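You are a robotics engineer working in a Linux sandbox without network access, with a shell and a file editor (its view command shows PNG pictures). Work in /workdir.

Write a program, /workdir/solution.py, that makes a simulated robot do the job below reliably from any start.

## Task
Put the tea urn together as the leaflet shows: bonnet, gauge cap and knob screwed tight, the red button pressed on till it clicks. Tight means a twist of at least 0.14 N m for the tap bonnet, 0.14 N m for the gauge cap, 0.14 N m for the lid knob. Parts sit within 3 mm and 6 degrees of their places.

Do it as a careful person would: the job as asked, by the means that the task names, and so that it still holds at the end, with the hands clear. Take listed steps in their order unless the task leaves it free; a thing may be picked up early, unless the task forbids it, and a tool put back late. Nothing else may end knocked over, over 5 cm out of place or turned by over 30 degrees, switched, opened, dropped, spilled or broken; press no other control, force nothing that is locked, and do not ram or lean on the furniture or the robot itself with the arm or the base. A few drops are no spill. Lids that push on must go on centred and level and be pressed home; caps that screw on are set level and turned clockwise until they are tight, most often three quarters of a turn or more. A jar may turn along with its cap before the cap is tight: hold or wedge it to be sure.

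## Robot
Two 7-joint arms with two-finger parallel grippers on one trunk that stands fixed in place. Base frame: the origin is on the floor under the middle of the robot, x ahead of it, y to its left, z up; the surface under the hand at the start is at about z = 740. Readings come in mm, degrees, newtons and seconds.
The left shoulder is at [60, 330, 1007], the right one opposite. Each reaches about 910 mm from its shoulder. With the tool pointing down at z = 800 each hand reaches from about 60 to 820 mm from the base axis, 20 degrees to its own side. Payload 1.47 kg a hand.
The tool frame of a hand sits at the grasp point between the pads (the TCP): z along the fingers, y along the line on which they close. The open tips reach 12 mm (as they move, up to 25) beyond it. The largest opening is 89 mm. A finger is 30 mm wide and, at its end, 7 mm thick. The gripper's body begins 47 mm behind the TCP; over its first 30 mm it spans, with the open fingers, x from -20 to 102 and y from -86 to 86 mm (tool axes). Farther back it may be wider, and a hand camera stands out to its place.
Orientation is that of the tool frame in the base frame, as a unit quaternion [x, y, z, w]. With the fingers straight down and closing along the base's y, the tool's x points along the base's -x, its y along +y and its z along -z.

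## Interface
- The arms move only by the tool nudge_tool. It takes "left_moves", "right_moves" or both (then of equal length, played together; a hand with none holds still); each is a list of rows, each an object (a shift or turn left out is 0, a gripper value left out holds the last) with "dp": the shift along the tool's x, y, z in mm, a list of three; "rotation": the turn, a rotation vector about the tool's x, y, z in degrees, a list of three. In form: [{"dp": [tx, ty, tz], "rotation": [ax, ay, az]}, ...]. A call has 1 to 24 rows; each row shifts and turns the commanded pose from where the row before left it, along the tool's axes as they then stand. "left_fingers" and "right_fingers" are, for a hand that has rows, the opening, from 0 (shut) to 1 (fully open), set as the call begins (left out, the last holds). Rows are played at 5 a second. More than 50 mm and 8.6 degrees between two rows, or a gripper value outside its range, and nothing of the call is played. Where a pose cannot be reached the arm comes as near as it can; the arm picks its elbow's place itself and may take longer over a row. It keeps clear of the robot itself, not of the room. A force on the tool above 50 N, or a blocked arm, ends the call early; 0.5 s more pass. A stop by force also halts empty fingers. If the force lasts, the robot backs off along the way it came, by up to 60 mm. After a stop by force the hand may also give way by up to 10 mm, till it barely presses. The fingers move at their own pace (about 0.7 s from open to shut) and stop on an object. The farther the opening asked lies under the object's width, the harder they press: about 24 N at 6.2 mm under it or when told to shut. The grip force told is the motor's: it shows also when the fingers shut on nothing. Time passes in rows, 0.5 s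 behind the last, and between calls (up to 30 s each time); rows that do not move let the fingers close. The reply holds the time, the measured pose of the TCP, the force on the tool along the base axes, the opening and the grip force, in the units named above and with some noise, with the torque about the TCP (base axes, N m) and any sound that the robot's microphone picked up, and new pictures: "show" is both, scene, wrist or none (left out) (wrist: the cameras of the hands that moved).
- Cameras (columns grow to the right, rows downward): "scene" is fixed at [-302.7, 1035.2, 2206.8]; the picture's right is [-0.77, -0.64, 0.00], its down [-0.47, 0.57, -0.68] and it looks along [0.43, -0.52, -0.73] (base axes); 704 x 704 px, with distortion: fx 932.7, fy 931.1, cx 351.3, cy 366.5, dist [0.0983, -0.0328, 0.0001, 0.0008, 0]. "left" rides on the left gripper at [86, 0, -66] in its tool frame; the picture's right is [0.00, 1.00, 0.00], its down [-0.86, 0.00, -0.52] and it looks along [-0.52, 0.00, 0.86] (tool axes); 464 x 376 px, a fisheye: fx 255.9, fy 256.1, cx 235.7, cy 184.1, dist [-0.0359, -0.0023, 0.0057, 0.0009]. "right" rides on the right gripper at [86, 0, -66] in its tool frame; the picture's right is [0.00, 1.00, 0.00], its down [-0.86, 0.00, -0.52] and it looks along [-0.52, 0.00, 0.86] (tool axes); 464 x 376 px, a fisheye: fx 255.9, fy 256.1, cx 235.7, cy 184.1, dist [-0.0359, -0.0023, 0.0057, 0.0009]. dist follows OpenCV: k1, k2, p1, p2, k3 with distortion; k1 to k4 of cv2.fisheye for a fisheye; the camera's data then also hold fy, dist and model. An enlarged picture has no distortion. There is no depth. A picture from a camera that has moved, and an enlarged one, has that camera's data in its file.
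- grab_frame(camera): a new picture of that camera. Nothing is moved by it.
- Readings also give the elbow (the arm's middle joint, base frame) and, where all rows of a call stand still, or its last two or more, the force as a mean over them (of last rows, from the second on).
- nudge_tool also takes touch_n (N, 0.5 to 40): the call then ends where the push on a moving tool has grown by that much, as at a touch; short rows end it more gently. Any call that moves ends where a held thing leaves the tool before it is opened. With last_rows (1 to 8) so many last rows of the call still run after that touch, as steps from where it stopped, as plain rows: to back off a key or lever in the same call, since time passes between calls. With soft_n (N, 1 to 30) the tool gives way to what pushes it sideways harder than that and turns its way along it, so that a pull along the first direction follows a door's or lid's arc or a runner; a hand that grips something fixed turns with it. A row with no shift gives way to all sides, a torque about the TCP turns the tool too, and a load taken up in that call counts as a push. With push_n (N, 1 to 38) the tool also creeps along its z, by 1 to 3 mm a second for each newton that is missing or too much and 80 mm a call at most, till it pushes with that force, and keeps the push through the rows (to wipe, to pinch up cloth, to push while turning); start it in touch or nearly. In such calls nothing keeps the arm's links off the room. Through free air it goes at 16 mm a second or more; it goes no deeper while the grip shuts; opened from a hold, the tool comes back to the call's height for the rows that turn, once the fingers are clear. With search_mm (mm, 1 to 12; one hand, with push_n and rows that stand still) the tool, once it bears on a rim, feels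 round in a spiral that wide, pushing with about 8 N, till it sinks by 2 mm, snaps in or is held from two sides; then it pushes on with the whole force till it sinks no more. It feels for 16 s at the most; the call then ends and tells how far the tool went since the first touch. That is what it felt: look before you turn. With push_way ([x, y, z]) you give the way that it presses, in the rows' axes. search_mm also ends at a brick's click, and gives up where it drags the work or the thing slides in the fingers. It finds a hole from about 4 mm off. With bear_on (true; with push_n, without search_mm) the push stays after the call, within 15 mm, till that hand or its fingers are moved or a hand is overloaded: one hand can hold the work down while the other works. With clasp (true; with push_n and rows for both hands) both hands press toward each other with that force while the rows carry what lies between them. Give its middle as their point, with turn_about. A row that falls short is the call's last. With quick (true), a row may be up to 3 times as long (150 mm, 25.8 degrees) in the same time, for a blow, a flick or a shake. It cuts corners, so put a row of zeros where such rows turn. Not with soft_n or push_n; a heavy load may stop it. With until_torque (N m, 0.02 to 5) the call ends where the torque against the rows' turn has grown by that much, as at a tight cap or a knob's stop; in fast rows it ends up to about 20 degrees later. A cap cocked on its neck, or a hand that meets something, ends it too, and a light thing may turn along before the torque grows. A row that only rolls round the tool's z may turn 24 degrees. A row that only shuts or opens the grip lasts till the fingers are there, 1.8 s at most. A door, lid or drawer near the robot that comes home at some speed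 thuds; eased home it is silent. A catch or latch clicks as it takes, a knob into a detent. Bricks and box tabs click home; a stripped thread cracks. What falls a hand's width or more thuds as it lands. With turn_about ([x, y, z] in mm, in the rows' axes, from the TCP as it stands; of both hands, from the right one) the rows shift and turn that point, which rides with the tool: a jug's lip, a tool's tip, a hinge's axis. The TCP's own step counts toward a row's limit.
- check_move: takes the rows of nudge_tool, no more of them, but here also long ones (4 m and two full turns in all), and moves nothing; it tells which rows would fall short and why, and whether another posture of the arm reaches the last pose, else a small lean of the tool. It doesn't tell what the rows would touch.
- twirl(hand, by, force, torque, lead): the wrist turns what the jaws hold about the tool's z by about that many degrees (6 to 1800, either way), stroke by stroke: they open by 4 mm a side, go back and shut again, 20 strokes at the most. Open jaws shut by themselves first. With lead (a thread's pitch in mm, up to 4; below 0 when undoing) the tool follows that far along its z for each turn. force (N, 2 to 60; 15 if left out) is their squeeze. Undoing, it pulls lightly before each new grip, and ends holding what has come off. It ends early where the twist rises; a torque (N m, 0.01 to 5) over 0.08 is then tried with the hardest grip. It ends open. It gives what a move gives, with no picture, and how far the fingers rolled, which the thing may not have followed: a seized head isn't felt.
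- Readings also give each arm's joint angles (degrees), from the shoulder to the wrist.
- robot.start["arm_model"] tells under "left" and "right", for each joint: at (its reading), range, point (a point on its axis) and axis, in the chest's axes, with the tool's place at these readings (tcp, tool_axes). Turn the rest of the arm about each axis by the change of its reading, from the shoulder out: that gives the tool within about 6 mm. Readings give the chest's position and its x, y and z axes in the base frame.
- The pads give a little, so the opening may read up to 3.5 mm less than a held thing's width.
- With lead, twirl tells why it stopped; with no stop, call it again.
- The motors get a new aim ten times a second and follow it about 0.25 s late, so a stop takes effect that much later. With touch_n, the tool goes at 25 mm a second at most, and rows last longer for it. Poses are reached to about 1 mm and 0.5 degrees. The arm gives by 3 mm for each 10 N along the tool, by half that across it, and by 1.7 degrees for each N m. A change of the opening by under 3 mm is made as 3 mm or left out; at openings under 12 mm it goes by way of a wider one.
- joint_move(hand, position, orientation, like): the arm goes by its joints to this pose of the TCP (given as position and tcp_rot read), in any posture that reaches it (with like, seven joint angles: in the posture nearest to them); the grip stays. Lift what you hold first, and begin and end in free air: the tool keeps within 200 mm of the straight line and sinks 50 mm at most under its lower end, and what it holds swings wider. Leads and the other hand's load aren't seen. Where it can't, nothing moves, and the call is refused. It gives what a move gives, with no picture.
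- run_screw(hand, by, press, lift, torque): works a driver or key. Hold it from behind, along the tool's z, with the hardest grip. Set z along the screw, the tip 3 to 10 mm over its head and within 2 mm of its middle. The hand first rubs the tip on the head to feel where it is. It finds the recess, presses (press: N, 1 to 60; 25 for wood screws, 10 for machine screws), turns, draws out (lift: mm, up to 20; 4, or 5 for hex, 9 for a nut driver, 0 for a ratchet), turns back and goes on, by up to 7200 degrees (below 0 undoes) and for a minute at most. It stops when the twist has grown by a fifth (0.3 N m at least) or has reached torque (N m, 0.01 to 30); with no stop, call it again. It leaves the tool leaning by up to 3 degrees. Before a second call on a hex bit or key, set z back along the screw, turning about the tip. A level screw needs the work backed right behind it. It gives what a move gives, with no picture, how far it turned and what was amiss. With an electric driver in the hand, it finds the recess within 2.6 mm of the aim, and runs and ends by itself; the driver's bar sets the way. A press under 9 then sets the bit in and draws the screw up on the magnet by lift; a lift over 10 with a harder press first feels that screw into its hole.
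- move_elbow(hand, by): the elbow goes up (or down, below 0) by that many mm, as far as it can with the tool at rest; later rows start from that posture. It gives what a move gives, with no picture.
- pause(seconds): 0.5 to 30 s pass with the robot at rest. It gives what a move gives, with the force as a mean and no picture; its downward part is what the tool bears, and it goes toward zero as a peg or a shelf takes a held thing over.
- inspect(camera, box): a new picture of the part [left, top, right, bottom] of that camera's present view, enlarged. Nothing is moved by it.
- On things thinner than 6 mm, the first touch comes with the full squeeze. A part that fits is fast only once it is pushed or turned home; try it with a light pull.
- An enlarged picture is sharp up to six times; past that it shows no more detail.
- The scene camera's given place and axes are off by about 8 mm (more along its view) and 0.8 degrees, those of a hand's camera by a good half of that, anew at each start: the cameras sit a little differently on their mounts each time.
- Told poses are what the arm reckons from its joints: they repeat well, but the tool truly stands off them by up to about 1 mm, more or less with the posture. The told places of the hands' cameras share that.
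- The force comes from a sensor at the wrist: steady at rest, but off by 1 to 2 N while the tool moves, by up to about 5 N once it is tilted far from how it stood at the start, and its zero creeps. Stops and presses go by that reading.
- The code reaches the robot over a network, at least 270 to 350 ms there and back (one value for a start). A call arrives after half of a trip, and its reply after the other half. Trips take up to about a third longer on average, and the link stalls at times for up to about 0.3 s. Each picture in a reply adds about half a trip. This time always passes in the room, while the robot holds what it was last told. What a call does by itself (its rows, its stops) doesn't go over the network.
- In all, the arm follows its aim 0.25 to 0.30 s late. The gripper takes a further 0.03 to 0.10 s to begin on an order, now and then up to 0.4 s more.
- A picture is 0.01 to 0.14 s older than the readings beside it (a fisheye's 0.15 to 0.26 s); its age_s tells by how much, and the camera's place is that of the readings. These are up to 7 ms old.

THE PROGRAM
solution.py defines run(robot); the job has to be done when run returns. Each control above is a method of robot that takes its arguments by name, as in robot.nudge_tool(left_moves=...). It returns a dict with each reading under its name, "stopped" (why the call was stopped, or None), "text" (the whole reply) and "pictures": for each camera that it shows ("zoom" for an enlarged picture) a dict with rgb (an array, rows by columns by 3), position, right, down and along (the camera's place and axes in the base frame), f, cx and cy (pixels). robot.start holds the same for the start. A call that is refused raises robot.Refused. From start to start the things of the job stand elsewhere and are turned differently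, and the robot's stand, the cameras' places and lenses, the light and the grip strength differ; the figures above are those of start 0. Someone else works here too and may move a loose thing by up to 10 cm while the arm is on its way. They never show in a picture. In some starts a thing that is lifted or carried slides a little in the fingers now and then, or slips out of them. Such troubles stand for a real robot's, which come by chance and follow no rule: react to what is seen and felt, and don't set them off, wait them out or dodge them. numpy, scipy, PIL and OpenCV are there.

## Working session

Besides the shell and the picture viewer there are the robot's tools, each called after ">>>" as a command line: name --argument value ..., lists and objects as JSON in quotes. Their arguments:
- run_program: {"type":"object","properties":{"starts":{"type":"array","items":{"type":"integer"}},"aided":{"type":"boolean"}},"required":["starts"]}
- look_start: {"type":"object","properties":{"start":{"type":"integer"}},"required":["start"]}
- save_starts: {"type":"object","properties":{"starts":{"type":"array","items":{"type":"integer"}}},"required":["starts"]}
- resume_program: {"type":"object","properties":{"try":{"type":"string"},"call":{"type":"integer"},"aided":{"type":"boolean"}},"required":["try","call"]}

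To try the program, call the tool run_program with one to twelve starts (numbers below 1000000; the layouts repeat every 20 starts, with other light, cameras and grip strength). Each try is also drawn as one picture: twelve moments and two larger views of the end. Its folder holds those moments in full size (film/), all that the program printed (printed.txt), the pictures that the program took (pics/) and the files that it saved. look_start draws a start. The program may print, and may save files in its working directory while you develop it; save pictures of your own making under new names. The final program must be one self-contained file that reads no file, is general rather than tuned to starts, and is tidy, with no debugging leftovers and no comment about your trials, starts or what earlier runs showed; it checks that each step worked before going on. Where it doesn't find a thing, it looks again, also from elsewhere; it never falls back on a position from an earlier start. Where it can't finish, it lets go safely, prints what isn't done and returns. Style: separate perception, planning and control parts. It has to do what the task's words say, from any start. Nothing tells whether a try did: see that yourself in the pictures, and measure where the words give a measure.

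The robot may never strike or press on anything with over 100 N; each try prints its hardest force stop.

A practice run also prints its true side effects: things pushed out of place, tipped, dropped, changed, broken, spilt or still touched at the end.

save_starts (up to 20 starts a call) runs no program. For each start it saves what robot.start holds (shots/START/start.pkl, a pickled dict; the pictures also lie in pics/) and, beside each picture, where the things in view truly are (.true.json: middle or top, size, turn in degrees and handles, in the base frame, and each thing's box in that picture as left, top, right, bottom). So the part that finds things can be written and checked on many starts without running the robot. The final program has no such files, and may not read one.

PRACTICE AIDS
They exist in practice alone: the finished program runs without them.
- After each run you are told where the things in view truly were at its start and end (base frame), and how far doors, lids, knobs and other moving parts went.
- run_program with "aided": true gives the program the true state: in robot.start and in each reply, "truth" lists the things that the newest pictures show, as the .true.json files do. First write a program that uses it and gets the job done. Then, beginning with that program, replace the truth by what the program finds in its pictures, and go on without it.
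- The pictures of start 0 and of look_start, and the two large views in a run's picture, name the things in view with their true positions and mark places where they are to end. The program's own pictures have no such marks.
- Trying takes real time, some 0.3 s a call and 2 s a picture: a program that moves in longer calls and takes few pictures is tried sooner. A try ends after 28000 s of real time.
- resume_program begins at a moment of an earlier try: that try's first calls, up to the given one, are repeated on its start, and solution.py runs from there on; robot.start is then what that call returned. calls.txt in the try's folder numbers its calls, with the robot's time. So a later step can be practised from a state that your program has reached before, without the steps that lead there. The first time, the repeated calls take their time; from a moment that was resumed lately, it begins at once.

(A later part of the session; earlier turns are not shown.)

```bash
cd /workdir && cat src/00_geometry* src/10_models*
```

```text
"""Puts the tea urn together in the leaflet's order.

Parts of this file: geometry, models, perception, planning, control, the job.
Units are mm, degrees, newtons and N m. A pose is a 4 x 4 matrix in the base frame.
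"""
import itertools
import math
from dataclasses import dataclass, field, replace
from functools import cached_property

import cv2
import numpy as np
from scipy.optimize import linear_sum_assignment
from scipy.spatial.transform import Rotation

# ======================================================================================
# Geometry
# ======================================================================================

UP = np.array([0.0, 0.0, 1.0])


def shift(x=0.0, y=0.0, z=0.0):
    pose = np.eye(4)
    pose[:3, 3] = x, y, z
    return pose


def turn(x=0.0, y=0.0, z=0.0):
    """The turn given by a rotation vector in degrees."""
    pose = np.eye(4)
    pose[:3, :3] = cv2.Rodrigues(np.radians([x, y, z]))[0]
    return pose


def nudge(values):
    """The pose of six values: a shift and a rotation vector."""
    return shift(*values[:3]) @ turn(*values[3:6])


def about(point, pose):
    """The same motion with this point for its origin."""
    return shift(*point) @ pose @ shift(*np.negative(point))


def inverse(pose):
    return np.linalg.inv(pose)


def apply(pose, points):
    return np.asarray(points, float) @ pose[:3, :3].T + pose[:3, 3]


def place_of(pose):
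    return pose[:3, 3].copy()


def rotation_of(pose):
    return np.degrees(Rotation.from_matrix(pose[:3, :3]).as_rotvec())


def yaw_of(pose):
    return math.degrees(math.atan2(pose[1, 0], pose[0, 0]))


def tilt_of(pose):
    return math.degrees(math.acos(np.clip(pose[2, 2], -1, 1)))


def wrap(angle, period=360.0):
    return (angle + period / 2) % period - period / 2


def norm(vector):
    return float(np.linalg.norm(vector))


def unit(vectors):
    return vectors / (np.linalg.norm(vectors, axis=-1, keepdims=True) + 1e-12)


def blend(first, second, share):
    """The pose that lies this share of the straight way from one pose to another."""
    pose = first @ turn(*(share * rotation_of(inverse(first) @ second)))
    pose[:3, 3] = (1 - share) * first[:3, 3] + share * second[:3, 3]
    return pose


def mismatch(first, second):
    """How far two poses are apart, a degree counting as a millimetre and a half."""
    return max(norm((first - second)[:3, 3]), 1.5 * norm(rotation_of(inverse(first) @ second)))


def line(first, last, step, swivel=8.0):
    """Poses along the straight way, at most a step and a swivel apart, the first left out."""
    count = math.ceil(max(norm((last - first)[:3, 3]) / step, norm(rotation_of(inverse(first) @ last)) / swivel, 1))
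    return [blend(first, last, (i + 1) / count) for i in range(count)]


def retrace(poses, step):
    """Poses along the way through these ones, at most a step apart, the first left out."""
    return [pose for first, last in zip(poses, poses[1:]) for pose in line(first, last, step)]


def attitude(yaw, pitch=0.0):
    """Fingers down. At yaw 0 the camera is on the robot's side; pitch leans the hand to that side."""
    return turn(z=yaw) @ turn(y=180 - pitch)


@dataclass(frozen=True)
class Tube:
    """An upright cylinder, hollow if it has an inner radius."""
    outer: float
    low: float
    high: float
    inner: float = 0.0
    at: tuple = (0.0, 0.0)

    def distance(self, points):
        radius = np.hypot(points[..., 0] - self.at[0], points[..., 1] - self.at[1])
        across = np.maximum(radius - self.outer, self.inner - radius) if self.inner else radius - self.outer
        along = np.maximum(self.low - points[..., 2], points[..., 2] - self.high)
        return np.hypot(np.maximum(across, 0), np.maximum(along, 0)) + np.minimum(np.maximum(across, along), 0)

    def outline(self, eye):
        """Its two flanks, as an eye at this place sees them."""
        towards = eye[:2] - self.at
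        lean = math.acos(min(1.0, self.outer / max(norm(towards), 1e-6)))
        angles = math.atan2(towards[1], towards[0]) + np.array([-lean, lean])
        sides = np.add(self.at, self.outer * np.stack([np.cos(angles), np.sin(angles)], axis=1))
        return np.vstack([segment((*side, self.low), (*side, self.high)) for side in sides])

    def skin(self, step):
        return np.vstack([circle(self.outer, z, self.at, step)[:, :3] for z in spaced(self.low, self.high, step)])


@dataclass(frozen=True)
class Block:
    """A box given by its spans along x, y and z."""
    x: tuple
    y: tuple
    z: tuple

    def distance(self, points):
        spans = np.sort([self.x, self.y, self.z])
        beyond = np.maximum(spans[:, 0] - points, points - spans[:, 1])
        return np.linalg.norm(np.maximum(beyond, 0), axis=-1) + np.minimum(beyond.max(axis=-1), 0)

    def skin(self, step):
        points = np.array(list(itertools.product(*(spaced(*span, step) for span in (self.x, self.y, self.z)))))
        return points[self.distance(points) > -1e-6]


@dataclass(frozen=True)
class Puck:
    """An upright cylinder with rounded edges. One that is open below stands on something else."""
    outer: float
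    low: float
    high: float
    rounding: float
    open_below: bool = False

    def distance(self, points):
        core = Tube(self.outer - self.rounding, self.low + self.rounding, self.high - self.rounding)
        return core.distance(points) - self.rounding

    def skin(self, step):
        return Tube(self.outer, self.low, self.high).skin(step)

    def outline(self, eye):
        edges = [Tube(self.outer, self.low + self.rounding, self.high - self.rounding).outline(eye)]
        for end, side in [(self.high, 1), (self.low, -1)][:2 - self.open_below]:
            rows = circle(self.outer, end)
            outward, towards = rows[:, :3] * (1, 1, 0) / self.outer, eye - rows[:, :3]
            slope = np.arctan(-(towards * outward).sum(axis=1) / (towards[:, 2] + 1e-9))
            rows[:, :3] = outward * (self.outer - self.rounding * (1 - np.cos(slope)))[:, None]
            rows[:, 2] = end + self.rounding * (np.sin(slope) - side)
            edges.append(rows[side * slope > 0])
        return np.vstack(edges)


@dataclass(frozen=True)
class Ground:
    """Things of unknown height, given by each cell's distance from the ground that they cover."""
    gaps: np.ndarray
    corner: tuple
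    step: float

    def distance(self, points):
        cells = ((points[:, :2] - self.corner) / self.step).astype(int)
        columns, rows = np.clip(cells, 0, np.array(self.gaps.shape[::-1]) - 1).T
        return self.gaps[rows, columns]

    def shared_with(self, other):
        """The ground that both cover."""
        return self if other is None else replace(self, gaps=np.maximum(self.gaps, other.gaps))


def spaced(first, last, step):
    return np.linspace(first, last, math.ceil(abs(last - first) / step) + 1)


def circle(radius, z, at=(0.0, 0.0), step=None):
    """Edge points of a level circle, as rows of place and direction."""
    count = math.ceil(2 * math.pi * radius / step) if step else int(24 + radius)
    angle = np.arange(count) * 2 * math.pi / count
    cos, sin = np.cos(angle), np.sin(angle)
    return np.stack([at[0] + radius * cos, at[1] + radius * sin, 0 * cos + z, -sin, cos, 0 * cos], axis=1)


def segment(first, last):
    first, last = np.array(first, float), np.array(last, float)
    count = int(4 + norm(last - first) / 4)
    shares = np.linspace(0.1, 0.9, count)[:, None]
    return np.hstack([first + shares * (last - first), np.tile(unit(last - first), (count, 1))])


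def rectangle(x, y, z):
    corners = [(x[0], y[0], z), (x[1], y[0], z), (x[1], y[1], z), (x[0], y[1], z)]
    return np.vstack([segment(corners[i - 1], corners[i]) for i in range(4)])


def uprights(xs, ys, z):
    return np.vstack([segment((x, y, z[0]), (x, y, z[1])) for x in xs for y in ys])


@dataclass(frozen=True)
class Shape:
    """Solids (they hide things and are kept clear of) and the edges that show in pictures.

    Pucks show their outlines, and the tubes listed as rounds their flanks, wherever the eye is.
    """
    solids: list
    edges: list = ()
    rounds: list = ()

    def distance(self, points):
        return np.min([solid.distance(points) for solid in self.solids], axis=0)

    def skin(self, step=8.0):
        return np.vstack([solid.skin(step) for solid in self.solids])

    @cached_property
    def size(self):
        """How far it reaches from its origin."""
        return float(np.linalg.norm(self.skin(40), axis=1).max())

    def outline(self, eye):
        """The edge points that an eye at this place in the shape's frame would look for."""
        pucks = [solid for solid in self.solids if isinstance(solid, Puck)]
        return np.vstack([*self.edges, *(body.outline(eye) for body in (*pucks, *self.rounds))])

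    def hides(self, points, eye):
        """Which points this shape hides from the eye, all in its own frame."""
        ways = unit(eye - points)
        ends = np.linalg.norm(eye - points, axis=1) - 5
        gone, hidden = np.full(len(points), 1.0), np.zeros(len(points), bool)
        for _ in range(40):
            clear = self.distance(points + gone[:, None] * ways)
            hidden |= (clear < -0.15) & (gone < ends)
            gone += np.maximum(clear, 0.7)
        return hidden


# ======================================================================================
# Models: the urn, its parts and the hand
# ======================================================================================

TABLE = 740.0

# The urn's frame lies on the table under the middle of its body; the tap points along -x.
TAP, GAUGE, MIDDLE = (-140.0, 0.0), (0.0, -110.0), (0.0, 0.0)
TAP_TOP, GAUGE_TOP, SOCKET_TOP, RIM_TOP, LEDGE = 145.0, 256.0, 125.0, 251.0, 232.5


def both(span):
    return span, (-span[1], -span[0])


def mouth(outer, inner, top, depth, at=MIDDLE):
    wall = Tube(outer, top - depth, top, inner, at)
    return Shape([wall], [circle(outer, top, at), circle(inner, top, at)], [wall])


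def hub_disc(radius, height):
    hub = Tube(9, 3, height, 5)
    return Shape([Tube(radius, 0, 3, 5), hub], [circle(radius, 3), circle(9, height), circle(5, height)], [hub])


PLATE = Shape(
    [Block((-186, 85), (-84, 84), (0, 6))] + [Block((-178, -101), y, (6, 12)) for y in both((29.9, 34))],
    [segment((-186, -84, z), (-186, 84, z)) for z in (0, 6)]
    + [segment((-186, y, 6), (-60, y, 6)) for y in (-84, 84)])
RAILS = Shape(
    PLATE.solids,
    PLATE.edges[1:] + [segment((-178, y, 11.6), (-101, y, 11.6)) for y in (-34, -30, 30, 34)]
    + [uprights([-178.2], (-34.2, -29.8, 29.8, 34.2), (7, 11))])
TAP_MOUTH = mouth(12.6, 9.9, TAP_TOP, 17, TAP)
GAUGE_MOUTH = mouth(10.5, 7.9, GAUGE_TOP, 16, GAUGE)
GAUGE_SOCKET = mouth(10.5, 7.9, SOCKET_TOP, 16, GAUGE)
RIM = Shape([Tube(83.5, 228, RIM_TOP, 81), Tube(83.5, 228, LEDGE, 72)], [circle(83.5, RIM_TOP), circle(72, LEDGE)])
BODY = Shape(
    [*RIM.solids, Tube(75, 0, 110), Tube(75, 110, LEDGE, 72),
     Tube(12.6, 112, TAP_TOP, 9.9, TAP), Tube(6, 98, 112, 0, TAP), Block((-130, -70), (-7, 7), (116, 130)),
     Tube(10.5, 236, GAUGE_TOP, 7.9, GAUGE), Block((-5, 5), (-100, -82), (238, 247)),
     Tube(10.5, 103, SOCKET_TOP, 7.9, GAUGE), Block((-4, 4), (-100, -72), (110, 120))])
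URN = Shape([*PLATE.solids, *BODY.solids], [*PLATE.edges, *RIM.edges, *TAP_MOUTH.edges, *GAUGE_MOUTH.edges])

PAN = Shape(
    [Block((-37.4, 37.4), (-27.9, 27.9), (0, 3))]
    + [Block(x, (-27.9, 27.9), (0, 20)) for x in both((34.5, 37.4))]
    + [Block((-37.4, 37.4), y, (0, 20)) for y in both((25, 27.9))],
    [rectangle((-37.4, 37.4), (-27.9, 27.9), z) for z in (0, 20)] + [rectangle((-34.5, 34.5), (-25, 25), 20)])
GRID = Shape(
    [Block((-33.5, 33.5), (-24, 24), (11, 14))]
    + [Block((-33.5, 33.5), y, (0, 14)) for y in both((21, 24))]
    + [Block(x, (-8, 8), (14, 27)) for x in both((29.5, 33.5))],
    [rectangle((-33.5, 33.5), (-24, 24), 14)] + [rectangle(x, (-8, 8), 27) for x in both((29.5, 33.5))]
    + [rectangle((-33.5, 33.5), y, 0) for y in both((21, 24))]
    + [segment((x, -21, 11), (x, 21, 11)) for x in (-33.5, 33.5)]
    + [uprights((-33.5, 33.5), (-24, -21, 21, 24), (0, 12)), uprights((-33, -29.5, 29.5, 33), (-8, 8), (15, 27))])
PLUNGER = Shape([Puck(8.2, 0, 12, 0.1), Puck(4.05, 11, 46, 1.4, open_below=True)])
SPRING = Shape([Puck(7.05, 0.3, 12.5, 0.1)])
BONNET = Shape([Puck(16.9, 0, 16.3, 2)], [circle(4.7, 16.3)])
BUTTON = Shape([Puck(10.9, 0, 14, 1.6)])
GLASS = Shape([Tube(6, 0, 155, 3)], [circle(6, 155), circle(3.2, 155), circle(6, 0)], [Tube(6, 0, 155)])
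HOLDER_TOP = 35.0
HOLDER = Shape([Block((-25, 25), (-25, 25), (0, HOLDER_TOP))], [rectangle((-25, 25), (-25, 25), HOLDER_TOP)])
CAP = Shape([Puck(15, 0, 27.8, 1.3)])
STEM = Shape([Tube(25, 0, 5), Tube(13, 52, 55), Tube(4.5, 0, 118), Tube(3, 0, 122)],
             [circle(25, 5), circle(13, 55), circle(3, 122)], [Tube(4.5, 12, 52), Tube(4.5, 55, 118)])
BASKET = Shape([Tube(55, 0, 45, 53), Tube(55, 0, 3.5, 5)], [circle(55, 45), circle(4.9, 3.5), circle(55, 0)])
RING = Shape([Tube(79.5, 0, 10, 72)], [circle(radius, z) for radius in (72, 79.5) for z in (0, 10)])
LID = Shape([Tube(79.7, 0, 3), Tube(40, 0, 14), Tube(10, 0, 29), Tube(2.5, 0, 39)],
            [circle(79.7, 3), circle(10, 29), circle(2.5, 39)], [Tube(10, 19, 29), Tube(2.5, 29, 39)])
KNOB = Shape([Puck(18, 0, 22, 2)])

# The upper ends of fitted parts that others go over, in the parts' own frames.
PLUNGER_TIP = Shape([Puck(4.05, 28, 46, 1.4, open_below=True)])
STEM_TIP = Shape([Tube(4.5, 100, 118), Tube(3, 100, 122)], [circle(3, 122)], [Tube(4.5, 104, 118)])
STUD = Shape(LID.solids[2:], LID.edges[1:], LID.rounds)


@dataclass(frozen=True)
class Gate:
    """Something that a part has to pass on its way down."""
    shape: Shape
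    level: float                    # how high the part's foot is when the two meet
    place: tuple = (0.0, 0.0, 0.0)  # of the shape, in the urn's frame


@dataclass(frozen=True, eq=False)
class Part:
    """A part of the urn. Its frame lies in the middle of its foot."""
    name: str
    shape: Shape
    site: tuple            # where its foot belongs, in the urn's frame
    gates: tuple
    width: float           # what the pads take between them
    floor: float           # how far down on it the finger tips may reach
    pitches: tuple         # how far the hand may lean while it holds it
    grips: tuple = ((0.0, 0.0),)
    oblong: bool = False
    colour: str = None     # for telling it from things of like shape
    stands: float = 0.0    # height of its foot above the table while it waits
    drop: float = 0.0      # how far above its site the fingers have to let it go
    snaps: bool = False
    thread: float = 0.0    # how far it sinks as it is screwed on
    lead: float = 2.0      # how far it sinks with each turn
    push: float = 4.0      # how hard it is pressed down as it is tightened
    aside: float = 0.0     # how far it is held aside so that it doesn't hide its gates
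    tilts: tuple = (0,)    # how it may lie after a fall, turned about its x
    leans: tuple = ()      # how it may also come to stand in its holder or lean on it
    marks: list = ()       # more edges, which tell these ways apart
    waist: float = None    # where along its z it is held to be turned upright

    @cached_property
    def skin(self):
        return self.shape.skin()

    @cached_property
    def all_round(self):
        return replace(self.shape, edges=[*self.shape.edges, *self.marks])

    def lying(self, tilt):
        """Its pose with this tilt on a level ground, its middle over the origin. The more it leans in a holder, the higher it jams."""
        pose = turn(x=tilt) @ shift(z=-self.height / 2)
        raised = max(self.stands, HOLDER_TOP - 180 / tilt) if 0 < tilt < 45 else 0.0
        return shift(z=raised - apply(pose, self.skin)[:, 2].min()) @ pose

    @cached_property
    def girth(self):
        """How wide it is along its x at the waist."""
        skin = self.shape.skin(1.5)
        return float(np.ptp(skin[abs(skin[:, 2] - self.waist) < 1, 0]))

    @property
    def tipping(self):
        """The tilt from which it would surely still fall back onto its foot."""
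        return 0.6 * math.degrees(math.atan2(self.skin[:, 1].max(), self.height / 2))

    @property
    def fastens(self):
        return bool(self.thread) or self.snaps

    @property
    def sign(self):
        """The shape that it is found by on the table."""
        return HOLDER if self.stands else self.shape

    @property
    def radius(self):
        return float(np.hypot(*self.skin[:, :2].T).max())

    @property
    def height(self):
        return float(self.skin[:, 2].max())

    @property
    def rest(self):
        """How high its foot is at the end of the way down."""
        return self.site[2] + self.drop + self.thread

    @property
    def hover(self):
        """Where it is held, from its site, while the hand looks at both."""
        foot = 290 if self.aside else max(54, self.gates[0].level + 12 + 0.4 * self.radius)
        return np.array([-30.0 * self.oblong, 0, foot - self.site[2]])

    @property
    def over(self):
        """How high its foot is as it comes in over its site."""
        return max(self.gates[0].level, RIM_TOP if self.aside else 0) + 11

    @property
    def entry(self):
        """From where the hand comes to that place: the pan and its grid go in under the tap."""
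        return np.array([-32.0 * self.oblong, 0, 0])


PAN_SITE, PLUNGER_SITE, STEM_SITE, LID_SITE = (*TAP, 6), (*TAP, 122), (*MIDDLE, 110), (*MIDDLE, 242.7)
OVER_STEM, INTO_RIM = (Gate(STEM_TIP, 232, STEM_SITE),), (Gate(RIM, RIM_TOP),)
LEANING, ANY_LEAN, TUMBLING = (10, 18), (0, 12, 24), (0, 90, 180)
PARTS = [
    Part("drip pan", PAN, PAN_SITE, (Gate(RAILS, 12.5),),
         width=56, floor=9, pitches=(32,), grips=((-29, 0),), oblong=True,
         tilts=TUMBLING, marks=[uprights((-37.4, 37.4), (-27.9, 27.9), (0, 20))], waist=10),
    Part("drip grid", GRID, (*TAP, 10), (Gate(PAN, 26, PAN_SITE),),
         width=16, floor=18.3, pitches=(28,), grips=((-31.5, 0),), oblong=True,
         tilts=(*TUMBLING, 141), marks=[segment((-33.5, y, 11), (33.5, y, 11)) for y in (-21, 21)], waist=13),
    Part("tap plunger", PLUNGER, PLUNGER_SITE, (Gate(TAP_MOUTH, TAP_TOP),),
         width=8, floor=30, pitches=LEANING,
         tilts=(0, 97), waist=28),
    Part("tap spring", SPRING, (*TAP, 134), (Gate(PLUNGER_TIP, 168, PLUNGER_SITE),),
         width=14, floor=5, pitches=LEANING, drop=8,
         tilts=(0, 90), marks=[circle(5.4, z) for z in (0.3, 12.5)] + [circle(7.05, z) for z in (2.5, 5, 7.5, 10)], waist=6.4),
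    Part("tap bonnet", BONNET, (*TAP, 136), (Gate(PLUNGER_TIP, 156, PLUNGER_SITE), Gate(TAP_MOUTH, TAP_TOP)),
         width=34, floor=2.5, pitches=LEANING, colour="black", thread=6,
         tilts=TUMBLING, marks=[circle(12.9, 0)], waist=8),
    Part("red tap button", BUTTON, (*TAP, 159), (Gate(PLUNGER_TIP, 168, PLUNGER_SITE),),
         width=22, floor=3, pitches=LEANING, colour="red", snaps=True,
         tilts=TUMBLING, marks=[circle(4.2, 0)], waist=7),
    Part("gauge tube", GLASS, (*GAUGE, 116), (Gate(GAUGE_MOUTH, GAUGE_TOP), Gate(GAUGE_SOCKET, SOCKET_TOP)),
         width=12, floor=141, pitches=(*ANY_LEAN, 36), stands=5, drop=3,
         tilts=(0, 90), leans=(5, 10, 15, 20, 101, 106, 112), marks=[circle(3.2, 0)], waist=151.5),
    Part("gauge cap", CAP, (*GAUGE, 248), (Gate(GAUGE_MOUTH, GAUGE_TOP + 0.4),),
         width=30, floor=12, pitches=ANY_LEAN, colour="blue", thread=6,
         tilts=TUMBLING, marks=[circle(10.9, 0)], waist=14),
    Part("pump stem", STEM, STEM_SITE, INTO_RIM,
         width=9, floor=100, pitches=ANY_LEAN,
         tilts=(0, 100), marks=[circle(25, 0), circle(13, 52)], waist=85),
    Part("leaf basket", BASKET, (*MIDDLE, 165), OVER_STEM,
         width=5, floor=34, pitches=(0,), grips=((0, 53), (0, -53)), drop=15, aside=60),
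    Part("white filter disc", hub_disc(49, 32), (*MIDDLE, 169), OVER_STEM,
         width=18, floor=17, pitches=(0, 12), aside=55),
    Part("water spreader", hub_disc(57, 16), (*MIDDLE, 210), OVER_STEM,
         width=18, floor=5, pitches=(0, 12), aside=60),
    Part("sealing ring", RING, (*MIDDLE, LEDGE), INTO_RIM,
         width=9, floor=5, pitches=(0,), grips=((0, 75), (0, -75)), drop=15),
    Part("urn lid", LID, LID_SITE, INTO_RIM,
         width=20, floor=19, pitches=(0, 12), aside=35),
    Part("lid knob", KNOB, (*MIDDLE, 271.5), (Gate(STUD, 281.5, LID_SITE),),
         width=36, floor=5, pitches=ANY_LEAN, colour="black", thread=5, lead=1.25, push=14,
         tilts=TUMBLING, marks=[circle(3.1, 0)], waist=11),
]
(DRIP_PAN, DRIP_GRID, TAP_PLUNGER, TAP_SPRING, TAP_BONNET, TAP_BUTTON, GAUGE_TUBE, GAUGE_CAP, PUMP_STEM,
 LEAF_BASKET, FILTER_DISC, SPREADER, SEALING_RING, URN_LID, LID_KNOB) = PARTS

# The robot's own stand, from the table's level under its middle, and an arm's base under its shoulder.
PLATFORM = Shape([Block((-300, 155), (-700, 700), (-100, 0))])
ARM_BASE = Shape([Tube(85, 0, 340)])

FULL_OPENING = 88.8
PAD_HALF_WIDTH = 16.0


def tip_reach(gap):
    """How far the finger tips reach beyond the TCP: they swing on links 55 mm long."""
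    return math.sqrt(55 ** 2 - (35.5 - (FULL_OPENING - gap) / 2) ** 2) - 30.0


def gripper_shape(gap):
    """The gripper, in the tool frame."""
    tip, side = tip_reach(gap), gap / 2
    solids = [Block((-26, 26), (-51, 51), (-85, -47)), Block((-37, 37), (-51, 51), (-185, -85)),
              Block((-56, -32), (-17, 17), (-120, -83))]
    joint, knuckle = np.array([side + 11, tip - 47]), np.array([48 + 0.385 * gap, -44 - 0.34 * gap])
    solids += [Block((-16, 16), y, (tip - 41, tip)) for y in both((side, side + 7))]
    solids += [Block((-11, 11), y, (tip - 54, tip - 9)) for y in both((side, side + 14))]
    for share in np.linspace(0, 1, 4):
        y, z = joint + share * (knuckle - joint)
        solids += [Block((-10, 10), span, (z - 12, z + 7)) for span in both((y - 7, y + 7))]
    return Shape(solids)


def hand_shape(gap):
    """The gripper with its camera."""
    return Shape([*gripper_shape(gap).solids, Block((90, 110), (-13, 13), (-100, -67)), Block((37, 90), (-13, 13), (-125, -80))])
```

```bash
cd /workdir && cat src/20_perception*
```

```text
# ======================================================================================
# Perception: fitting the models' edges to pictures
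# ======================================================================================

def edge_field(image, floor):
    """The direction of the edge at each pixel, its angle doubled; about 1 long where the edge is clear."""
    dx, dy = (cv2.Sobel(image, cv2.CV_32F, *order, scale=1 / 8) for order in ((1, 0), (0, 1)))
    xx, yy, xy = ((a * b).sum(axis=2) for a, b in ((dx, dx), (dy, dy), (dx, dy)))
    return np.dstack([yy - xx, -2 * xy]) / (xx + yy + floor ** 2)[..., None]


def doubled(directions):
    """Directions in a plane, in the form in which an edge field holds them."""
    x, y = unit(directions).T
    return np.stack([x * x - y * y, 2 * x * y], axis=1)


class View:
    """One picture with its camera."""

    def __init__(self, picture, place, mount, blockers=()):
        self.rgb = picture["rgb"]
        self.fisheye = picture.get("model") == "fisheye"
        self.focal = np.array([picture["f"], picture.get("fy", picture["f"])])
        self.centre = np.array([picture["cx"], picture["cy"]])
        self.bend = picture.get("dist")
        self.told = shift(*place)
        self.told[:3, :3] = Rotation.from_matrix(np.stack([picture[k] for k in ("right", "down", "along")], 1)).as_matrix()
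        self.pose = self.told @ mount
        self.blockers = list(blockers)
        self.grain = 1.0 if self.fisheye else 1.6
        self.image = cv2.GaussianBlur(np.sqrt(self.rgb.astype(np.float32) * 255), (0, 0), 0.75 * self.grain)
        steps = np.linalg.norm(self.image[:, 1:] - self.image[:, :-1], axis=2)
        self.noise = max(float(np.percentile(steps, 35)), 0.3)
        self.blurs = {}

    def blurred_edges(self, blur):
        if blur not in self.blurs:
            self.blurs[blur] = cv2.GaussianBlur(edge_field(self.image, 3 * self.noise), (0, 0), blur)
        return self.blurs[blur]

    def pixels(self, points):
        """Where points given in the camera's frame show."""
        if self.fisheye:
            off = np.hypot(points[..., 0], points[..., 1]) + 1e-9
            angle = np.arctan2(off, points[..., 2])
            flat = points[..., :2] * (angle * np.polyval([*self.bend[::-1], 1], angle ** 2) / off)[..., None]
        else:
            flat = points[..., :2] / np.maximum(points[..., 2:], 1.0)
        return flat * self.focal + self.centre

    def project(self, points):
        return self.pixels(apply(inverse(self.pose), points))

    def inside(self, pixels, margin=3):
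        height, width = self.rgb.shape[:2]
        within = (pixels > margin).all(-1) & (pixels < (width - 1 - margin, height - 1 - margin)).all(-1)
        return within & (np.linalg.norm(pixels - self.centre, axis=-1) < 250) if self.fisheye else within

    def tint(self):
        """Each pixel's brightness, redness and blueness, counted from those of the blue table."""
        red, green, blue = cv2.split(np.log(cv2.GaussianBlur(self.rgb.astype(np.float32), (0, 0), 1.0) + 4))
        tint = np.dstack([green, red - green, blue - green])
        return tint - np.median(tint[abs(blue - red - np.percentile(blue - red, 88)) < 0.08], axis=0)

    def clear(self):
        """One for the pixels in which no blocker shows, else zero."""
        mask = np.ones(self.rgb.shape[:2], np.float32)
        for shape, pose in self.blockers:
            for solid in shape.solids:
                points = apply(inverse(self.pose) @ pose, solid.skin(15))
                points = points[unit(points)[:, 2] > 0.3]
                if len(points):
                    cv2.fillConvexPoly(mask, cv2.convexHull(self.pixels(points).astype(np.int32)), 0)
        return cv2.erode(mask, np.ones((5, 5), np.uint8))

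    def edge_points(self, shape, pose):
        """The shape's edge points, in its own frame, that this view should show."""
        eye = apply(inverse(pose), place_of(self.pose))
        rows = shape.outline(eye)
        rows = rows[self.inside(self.project(apply(pose, rows[:, :3])))]
        for blocker, where in [(shape, pose), *self.blockers]:
            back = inverse(where)
            rows = rows[~blocker.hides(apply(back @ pose, rows[:, :3]), apply(back, place_of(self.pose)))]
        return rows

    def nearest_edges(self, pixels, normals, reach):
        """How far along each normal the best edge lies, and how far it stands out of the noise."""
        offsets = np.arange(-reach - 1, reach + 1.01, 0.5) * self.grain
        spots = (pixels[:, None] + normals[:, None] * offsets[:, None]).astype(np.float32)
        along = np.stack([-normals[:, 1], normals[:, 0]], 1)[:, None].astype(np.float32) * self.grain
        profile = sum(cv2.remap(self.image, spots + k * along, None, cv2.INTER_CUBIC, borderMode=cv2.BORDER_REPLICATE)
                      for k in (-1, 0, 1)) / 3
        slope = np.linalg.norm(profile[:, 2:] - profile[:, :-2], axis=2) / self.grain
        before, here, after, offsets = slope[:, :-2], slope[:, 1:-1], slope[:, 2:], offsets[2:-2]
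        merit = here * (here >= after) * (here > before) * np.exp(-0.5 * (offsets / (0.6 * reach * self.grain)) ** 2)
        best = np.arange(len(pixels)), merit.argmax(axis=1)
        fine = 0.25 * (before[best] - after[best]) / np.minimum(before[best] - 2 * here[best] + after[best], -1e-6)
        found = merit[best] > 0
        return (offsets[best[1]] / self.grain + fine) * found, here[best] * found / self.noise


@dataclass
class Fit:
    values: np.ndarray
    support: float   # the share of the edge points that lie on an edge in the picture
    count: int = 0


def fit_edges(sightings, model, spread, values, reaches):
    """Finds the values for which the shapes' edges lie on the edges in the pictures.

    Sightings are pairs of view and shape. model(values) sets the views' poses, if it has a say in
    them, and gives each shape's pose. The values are expected within their spread around zero.
    """
    def project(trial, ahead=0.0):
        return [view.project(apply(pose, rows[:, :3] + ahead * rows[:, 3:])) / view.grain
                for (view, _), pose, rows in zip(sightings, model(trial), edges)]

    for reach in reaches:
        edges = [view.edge_points(shape, pose) for (view, shape), pose in zip(sightings, model(values))]
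        if sum(map(len, edges)) < 12:
            return Fit(values, 0.0)
        pixels = project(values)
        normals = [unit(ahead - here)[:, ::-1] * (1, -1) for here, ahead in zip(pixels, project(values, 0.1))]
        found = [view.nearest_edges(here * view.grain, normal, reach)
                 for (view, _), here, normal in zip(sightings, pixels, normals) if len(here)]
        offsets, strengths = (np.concatenate(column) for column in zip(*found))
        pixels, normals = np.vstack(pixels), np.vstack(normals)
        slopes = np.stack([((np.vstack(project(values + step)) - pixels) * normals).sum(1) / 0.01
                           for step in 0.01 * np.eye(len(values))], axis=1)
        trust = np.clip(strengths / 3 - 0.6, 0, 1)
        step = np.zeros(len(values))
        for _ in range(6):
            misses = offsets - slopes @ step
            weights = trust / (1 + (misses / (0.25 * reach)) ** 2) ** 2
            normal_matrix = slopes.T @ (slopes * weights[:, None]) + np.diag(spread ** -2)
            step = np.linalg.solve(normal_matrix, slopes.T @ (weights * offsets) - values / spread ** 2)
        values = values + step
    model(values)
    return Fit(values, float(np.mean(trust * (abs(misses) < 0.6 * reach))), len(trust))


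def sweep(view, shape, model, spread, grid, blur):
    """For each row of the grid, in spreads, how well the shape's edges run along edges in the picture."""
    pose = model(0 * spread)
    rows = view.edge_points(shape, pose)
    if len(rows) < 12:
        return np.zeros(len(grid))
    pixels = view.project(apply(pose, rows[:, :3]))
    ways = doubled(view.project(apply(pose, rows[:, :3] + 0.1 * rows[:, 3:])) - pixels)
    slopes = np.stack([view.project(apply(model(values), rows[:, :3])) - pixels for values in np.diag(spread)])
    spots = (pixels + np.tensordot(grid, slopes, 1)).astype(np.float32)
    return (cv2.remap(view.blurred_edges(blur), spots, None, cv2.INTER_LINEAR) * ways).sum(axis=2).mean(axis=1)


def scan(view, shape, model, spread):
    """Of a grid of values, the ones at which most of the shape's edges run along edges in the picture."""
    points = view.edge_points(shape, model(0 * spread))[:, :3]
    if len(points) < 12:
        return 0 * spread
    pixels = view.project(apply(model(0 * spread), points))
    spans = np.array([norm(view.project(apply(model(values), points)) - pixels) for values in np.diag(spread)])
    spans, step = spans / math.sqrt(len(points)), 1.5 * view.grain
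    while np.prod(2 * (3 * spans // step) + 1) > 9000:
        step *= 1.1
    grid = np.array(list(itertools.product(*(np.arange(-(3 * span // step), 3 * span // step + 1) * step / span for span in spans))))
    scores = sweep(view, shape, model, spread, grid, step / 2)
    return grid[np.argmax(scores / max(scores.max(), 1e-3) - 0.02 * (grid ** 2).sum(axis=1))] * spread


def refine(views, shape, pose, spread, pivot=(0, 0, 0)):
    """Fits a shape's pose and tells the share of its edges that show.

    The spread tells how far it may shift along its own axes and turn about them, at the pivot.
    """
    free = np.flatnonzero(spread)
    spread = np.array(spread, float)[free]

    def moved(values):
        return pose @ about(pivot, nudge(np.eye(6)[free].T @ values))

    fit = fit_edges([(view, shape) for view in views], lambda values: [moved(values)] * len(views), spread,
                    scan(views[0], shape, moved, spread), (6, 4, 3, 2, 1.5))
    return moved(fit.values), fit.support


# Brightness, redness and blueness of surfaces, counted from the table's.
PALETTE = {"table": (0, 0, 0), "grey": (0.1, 0.2, -0.18), "black": (-0.6, 0.18, -0.15),
           "red": (-0.5, 1.1, -0.2), "blue": (-0.3, -0.3, 0.3), "green": (0, 0, -0.9)}


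def likeness(tint, colour):
    """How sure it is that a tint is of this colour rather than of another one."""
    odds = {name: np.exp(-np.linalg.norm((tint - values) * (0.4, 1, 1), axis=-1) / 0.05) for name, values in PALETTE.items()}
    return odds[colour] / sum(odds.values())


class Chart:
    """Several views, laid onto level planes over a patch of the table."""

    def __init__(self, views, low, high, step):
        self.views, self.step = views, step
        self.x, self.y = (np.arange(low[i], high[i], 4 * step)[:, None] + step * np.arange(4) for i in range(2))
        self.nodes = np.meshgrid(self.x.mean(axis=1), self.y.mean(axis=1))
        self.x, self.y = self.x.ravel(), self.y.ravel()
        self.clears, self.tints = [view.clear() for view in views], [view.tint() for view in views]
        self.planes = {}

    def laid(self, layers, height):
        """For each view, its layer on the plane at this height, and how well it sees each spot."""
        nodes = np.dstack([*self.nodes, np.full_like(self.nodes[0], TABLE + height)])
        for view, layer, clear in zip(self.views, layers, self.clears):
            pixels = view.project(nodes)
            near = view.inside(pixels, 6) * np.minimum(1, 450 / np.linalg.norm(nodes - place_of(view.pose), axis=2)) ** 3
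            pixels, near = (cv2.resize(coarse.astype(np.float32), None, fx=4, fy=4) for coarse in (pixels, near))
            flat, seen = (cv2.remap(image, pixels, None, cv2.INTER_LINEAR) for image in (layer, clear))
            yield flat, (seen * near)[..., None]

    def edges(self, height):
        if height not in self.planes:
            total, count = 0.0, 0.15
            for view, (flat, weight) in zip(self.views, self.laid([view.image for view in self.views], height)):
                total, count = total + weight * edge_field(flat, 4 * view.noise), count + weight
            self.planes[height] = total / count
        return self.planes[height]

    def mean(self, layers, height):
        total, count = 0.0, 0.02
        for flat, weight in self.laid(layers, height):
            total, count = total + weight * flat.reshape(*weight.shape[:2], -1), count + weight
        return total / count

    @cached_property
    def bare(self):
        """Where at least one view shows the table itself."""
        return np.any([(np.linalg.norm(flat[..., 1:], axis=2) < 0.1) & (weight[..., 0] > 0.1)
                       for flat, weight in self.laid(self.tints, 0)], axis=0)

    def cover(self, height):
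        """For each spot on the plane at this height, the share of the views that show something other than the table."""
        return self.mean([(np.linalg.norm(tint[..., 1:], axis=2) > 0.07).astype(np.float32) for tint in self.tints], height)[..., 0]

    def backdrop(self, things):
        """The cover and the tint against which newcomers show later on, when these things may have gone."""
        cover = np.minimum(self.cover(6), 1 - 0.55 * self.footprints(things, 6))
        return cv2.dilate(cover, np.ones((5, 5), np.uint8)), self.mean(self.tints, 10)

    def patches(self, gain):
        """The middles of the patches that have a high gain, the clearest first."""
        new = cv2.morphologyEx((gain > 0.2).astype(np.uint8), cv2.MORPH_OPEN, np.ones((3, 3), np.uint8))
        count, labels = cv2.connectedComponents(cv2.morphologyEx(new, cv2.MORPH_CLOSE, np.ones((11, 11), np.uint8)))
        numbers = sorted(range(1, count), key=lambda number: -np.sum(gain[labels == number] ** 4))
        middles = [cv2.minAreaRect(cv2.findNonZero((labels == number).astype(np.uint8)))[0]
                   for number in numbers if gain[labels == number].max() > 0.4]
        return [np.array([self.x[0] + column * self.step, self.y[0] + row * self.step, TABLE]) for column, row in middles]

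    def newcomers(self, backdrop, things, blockers):
        """Where something has come to lie on the table between these things, and where on top of them."""
        cover, tint = backdrop
        taken, hidden = self.footprints(things, 3), self.footprints(blockers, 6)
        change = np.linalg.norm(cv2.GaussianBlur(self.mean(self.tints, 10) - tint, (0, 0), 1.5), axis=2)
        return self.patches((self.cover(6) - cover) * ~taken), self.patches(0.7 * change * (taken & ~hidden))

    def footprints(self, things, margin):
        """Where these things stand, with a margin round each."""
        mask = np.zeros(self.bare.shape, np.uint8)
        for shape, pose in things:
            cells = (apply(pose, shape.skin(15))[:, :2] - (self.x[0], self.y[0])) / self.step
            outline = cv2.convexHull(cells.astype(np.int32))
            cv2.polylines(cv2.fillConvexPoly(mask, outline, 1), [outline], True, 1, int(2 * margin / self.step))
        return mask > 0

    def ground(self, covered):
        covered = covered.astype(np.uint8)
        outside, inside = (cv2.distanceTransform(mask, cv2.DIST_L2, 3) for mask in (1 - covered, covered))
        return Ground(np.minimum(outside - inside, 1000) * self.step, (self.x[0], self.y[0]), self.step)

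    def unknown(self, things):
        """The ground that something other than these things covers, and the ground that is not on the table."""
        bare = cv2.morphologyEx(self.bare.astype(np.uint8), cv2.MORPH_OPEN, np.ones((15, 15), np.uint8))
        table = cv2.fillConvexPoly(0 * bare, cv2.convexHull(cv2.findNonZero(bare)), 1)
        covered = ((table > bare) & ~self.footprints(things, 25)).astype(np.uint8)
        return self.ground(cv2.morphologyEx(covered, cv2.MORPH_OPEN, np.ones((21, 21), np.uint8))), self.ground(1 - table)

    def gather(self, layer, offsets, weights):
        """For each spot, the weighted sum of the layer at these offsets from it."""
        cells = np.round(offsets[:, :2] / self.step).astype(int)
        half = abs(cells).max()
        kernel = np.zeros((2 * half + 1, 2 * half + 1), np.float32)
        np.add.at(kernel, tuple((cells + half).T[::-1]), weights)
        return cv2.filter2D(layer.astype(np.float32), -1, kernel, borderType=cv2.BORDER_CONSTANT)

    def match(self, shape, yaw=0.0):
        """For each spot, how well the shape's level edges would fit if it stood there."""
        rows = shape.outline(500 * UP)
        rows = rows[(abs(rows[:, 5]) < 0.1) & ~shape.hides(rows[:, :3], 500 * UP)]
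        places, ways = apply(turn(z=yaw), rows[:, :3]), doubled(apply(turn(z=yaw), rows[:, 3:])[:, :2])
        heights = np.round(places[:, 2])
        return sum(self.gather(self.edges(height)[..., i], places[heights == height], ways[heights == height, i])
                   for height in np.unique(heights) for i in range(2)) / len(rows)

    def spot(self, row, column):
        return shift(self.x[column], self.y[row], TABLE)

    def peaks(self, scores, count):
        """Rows and columns of the highest local peaks."""
        peaks = np.argwhere(scores >= cv2.dilate(scores, np.ones((15, 15), np.uint8)))
        return peaks[np.argsort(-scores[tuple(peaks.T)])[:count]]


def find_rim(views, low, high, step):
    """Where the urn stands, roughly."""
    chart = Chart(views, low, high, step)
    return chart.spot(*chart.peaks(chart.match(RIM), 1)[0])


def rate_spots(chart, part):
    """For each spot, how well the part would fit there, and at which yaw."""
    scores, yaws = chart.match(part.sign), np.zeros(chart.bare.shape, np.uint8)
    for yaw in range(6, 180 if part.oblong else 90 if part.stands else 0, 6):
        match = chart.match(part.sign, yaw)
        yaws[match > scores], scores = yaw, np.maximum(match, scores)
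    around = circle(np.hypot(*part.sign.skin()[:, :2].T).max() + 9, 0)
    scores *= np.minimum(1, 0.25 + chart.gather(chart.bare, around, 1 / len(around)))
    if part.colour:
        tint = cv2.GaussianBlur(chart.mean(chart.tints, 0.7 * part.height), (0, 0), 0.3 * part.radius / chart.step)
        scores *= 0.25 + 0.75 * likeness(tint, part.colour)
    elif part.sign.size < 20:   # too small for its edges alone: it also has to be a speck on the bare table
        speck = cv2.GaussianBlur(chart.cover(part.height / 2), (0, 0), 0.4 * part.radius / chart.step)
        scores = np.sqrt(np.maximum(scores, 0) * speck) * (1 - chart.gather(speck, 1.15 * around, 1 / len(around))) ** 2
    return scores.astype(np.float32), yaws


def share_out(chart, ratings):
    """Gives each part one of the likely spots, each spot once. Tells the pose of its sign and its score."""
    spots, reach = [], int(12 / chart.step)
    for peak in itertools.chain(*zip(*(chart.peaks(scores, 8) for scores, _ in ratings.values()))):
        if all(norm(peak - spot) > 2 * reach for spot in spots):
            spots.append(peak)

    def best_near(scores, spot):
        low = np.maximum(spot - reach, 0)
        window = scores[low[0]:spot[0] + reach + 1, low[1]:spot[1] + reach + 1]
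        return tuple(low + np.unravel_index(window.argmax(), window.shape))

    merits = np.array([[scores[best_near(scores, spot)] for spot in spots] for scores, _ in ratings.values()])
    for index, choice in zip(*linear_sum_assignment(-merits ** 2)):
        part, (scores, yaws) = list(ratings.items())[index]
        cell = best_near(scores, spots[choice])
        yield part, chart.spot(*cell) @ turn(z=float(yaws[cell])), scores[cell]


def find_parts(chart, parts, known, misses):
    """The poses of those parts that show, the large ones being looked for first.

    Known things cover their ground. Misses are pairs of a part and a place where it turned out not to be.
    """
    found, known = {}, list(known)
    for large, least in (True, 0.35), (False, 0.2):
        ratings = {part: rate_spots(chart, part) for part in parts if (part.sign.size > 40) == large}
        for part, (scores, _) in ratings.items():
            scores[chart.footprints(known, 8)] = 0
            scores[chart.footprints([(SPRING, pose) for missed, pose in misses if missed is part], 8)] *= 0.6
        for part, pose, score in share_out(chart, ratings) if ratings else ():
            log('spot', part.name, '%.2f' % score, place_of(pose)[:2])
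            if score > least:
                found[part] = pose @ shift(z=part.stands)
                known.append((part.sign, pose))
    return found


def calibrate(views, urn):
    """How a camera sits on its mount, and where the urn stands, from views of the urn from all sides."""
    def model(values):
        for view in views:
            view.pose = view.told @ nudge(values[:6])
        return [urn @ nudge([*values[6:8], 0, 0, 0, values[8]])] * len(views)

    def guess(depth):
        """First values, from where the rim shows in each view if the camera sits this much farther ahead."""
        start = depth * np.eye(9)[2]
        model(start)
        rims = [find_rim([view], place_of(urn) - 140, place_of(urn) + 140, 2.0) for view in views]
        slopes = [np.hstack([-(inverse(urn) @ view.told)[:2, :3], np.zeros((2, 3)), np.eye(2, 3)]) for view in views]
        misses = [place_of(inverse(urn) @ rim)[:2] for rim in rims]
        return start + np.linalg.lstsq(np.vstack(slopes), np.concatenate(misses), rcond=0.05)[0]

    spread, fits = np.array([6, 6, 10, 0.6, 0.6, 0.6, 20, 20, 2]), []
    for depth in 0, -11, 11, -22, 22:
        fits.append(fit_edges([(view, URN) for view in views], model, spread, guess(depth), (14, 12, 10, 8, 6, 4, 3, 2, 1.5, 1.5)))
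        log('   calfit', depth, fits[-1].values, '%.2f' % fits[-1].support)
        if fits[-1].support > 0.75:
            break
    fit = max(fits, key=lambda fit: fit.support)
    return nudge(fit.values[:6]), model(fit.values)[0], fit.support


def find_in_hand(view, part, expected, tool):
    """The pose of a held part, which may have slid or swivelled between the pads; None if it doesn't show."""
    pads = apply(inverse(expected) @ tool, (0, 0, 15))
    swivel = 1.0 * (part.oblong or abs(pads[1]) > 10)
    as_taken, support = refine([view], part.shape, expected, (1.5, 1.0, 0.3, 0.7, 1, swivel), pads)
    slid, more = refine([view], part.shape, expected, (3, 0.7, 3, 0, 5, 0), pads)
    slid, more = refine([view], part.shape, slid, (1.0, 0.5, 1.0, 0.7, 2, swivel), pads)
    log('   inhand', part.name, '%.2f %.2f' % (support, more), place_of(inverse(expected) @ slid), rotation_of(inverse(expected) @ slid))
    if max(support, more) < 0.3:
        return None
    return slid if more > support + 0.12 else as_taken


def guess_lying(views, part, point, tilt):
    """The three likeliest poses of a part that lies with this tilt, its middle near a point on the ground."""
    reach, guesses, chosen = np.full(2, 10 + 0.15 * part.shape.size), [], {}
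    grid = np.array(list(itertools.product(np.linspace(-1, 1, 25), repeat=2)))
    blur = norm(np.diff(views[0].project([point, point + (*reach, 0)]), axis=0)) / 30
    for yaw in range(0, 360 if tilt % 180 else 180 if part.oblong else 1, 6):
        pose = shift(*point) @ turn(z=yaw) @ part.lying(tilt)
        scores = sum(sweep(view, part.all_round, lambda values: shift(*values) @ pose, reach, grid, blur) for view in views)
        guesses.append((scores.max(), yaw, shift(*reach * grid[scores.argmax()]) @ pose))
    for _, yaw, pose in sorted(guesses, key=lambda guess: -guess[0]):
        if all(abs(wrap(yaw - other)) > 25 for other in chosen):
            chosen[yaw] = pose
    return list(chosen.values())[:3]


def fit_lying(views, part, guess):
    """Fits a part's pose in all six ways. Each view may be off by a little on its own."""
    def moved(values):
        return about(apply(guess, (0, 0, part.height / 2)), nudge(values)) @ guess

    def model(values):
        pose = moved(values)
        return [shift(*view.pose[:3, :2] @ aside) @ pose for view, aside in zip(views, values[6:].reshape(-1, 2))]

    spread = np.array([2, 2, 3, 6, 6, 6] + [0.3, 0.3] * len(views))
    fit = fit_edges([(view, part.all_round) for view in views], model, spread, 0 * spread, (10, 8, 6, 4, 3, 3))
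    log('   lying', round(tilt_of(guess)), round(yaw_of(guess)), '%.0f %.2f' % (fit.count * (fit.support - 0.5), fit.support), fit.values)
    return moved(fit.values), fit


def find_lying(views, part, point):
    """The pose of a part that lies any way up near this point on the ground, or None if it doesn't show there."""
    for _ in range(3):
        fits = [fit_lying(views, part, guess) for tilt in (*part.tilts, *part.leans) for guess in guess_lying(views, part, point, tilt)]
        pose, fit = max(fits, key=lambda pair: pair[1].count * (pair[1].support - 0.5))
        before, point = point, np.array([*apply(pose, (0, 0, part.height / 2))[:2], point[2]])
        if norm(point - before) < (6 + 0.08 * part.shape.size if fit.support > 0.85 else 2):
            break
    if pose[2, 2] > 0 and part.shape.size * norm(pose[:2, 2]) < 2.5:
        pose = shift(*place_of(pose)) @ turn(z=yaw_of(pose))
    lowest = apply(pose, part.skin)[:, 2].min() - TABLE
    log('   found', part.name, apply(pose, (0, 0, part.height / 2)), 'tilt %.0f low %.1f sup %.2f' % (tilt_of(pose), lowest, fit.support))
    return shift(z=-lowest * (abs(lowest) < 3)) @ pose if fit.support > 0.75 and lowest > -3.5 else None
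```

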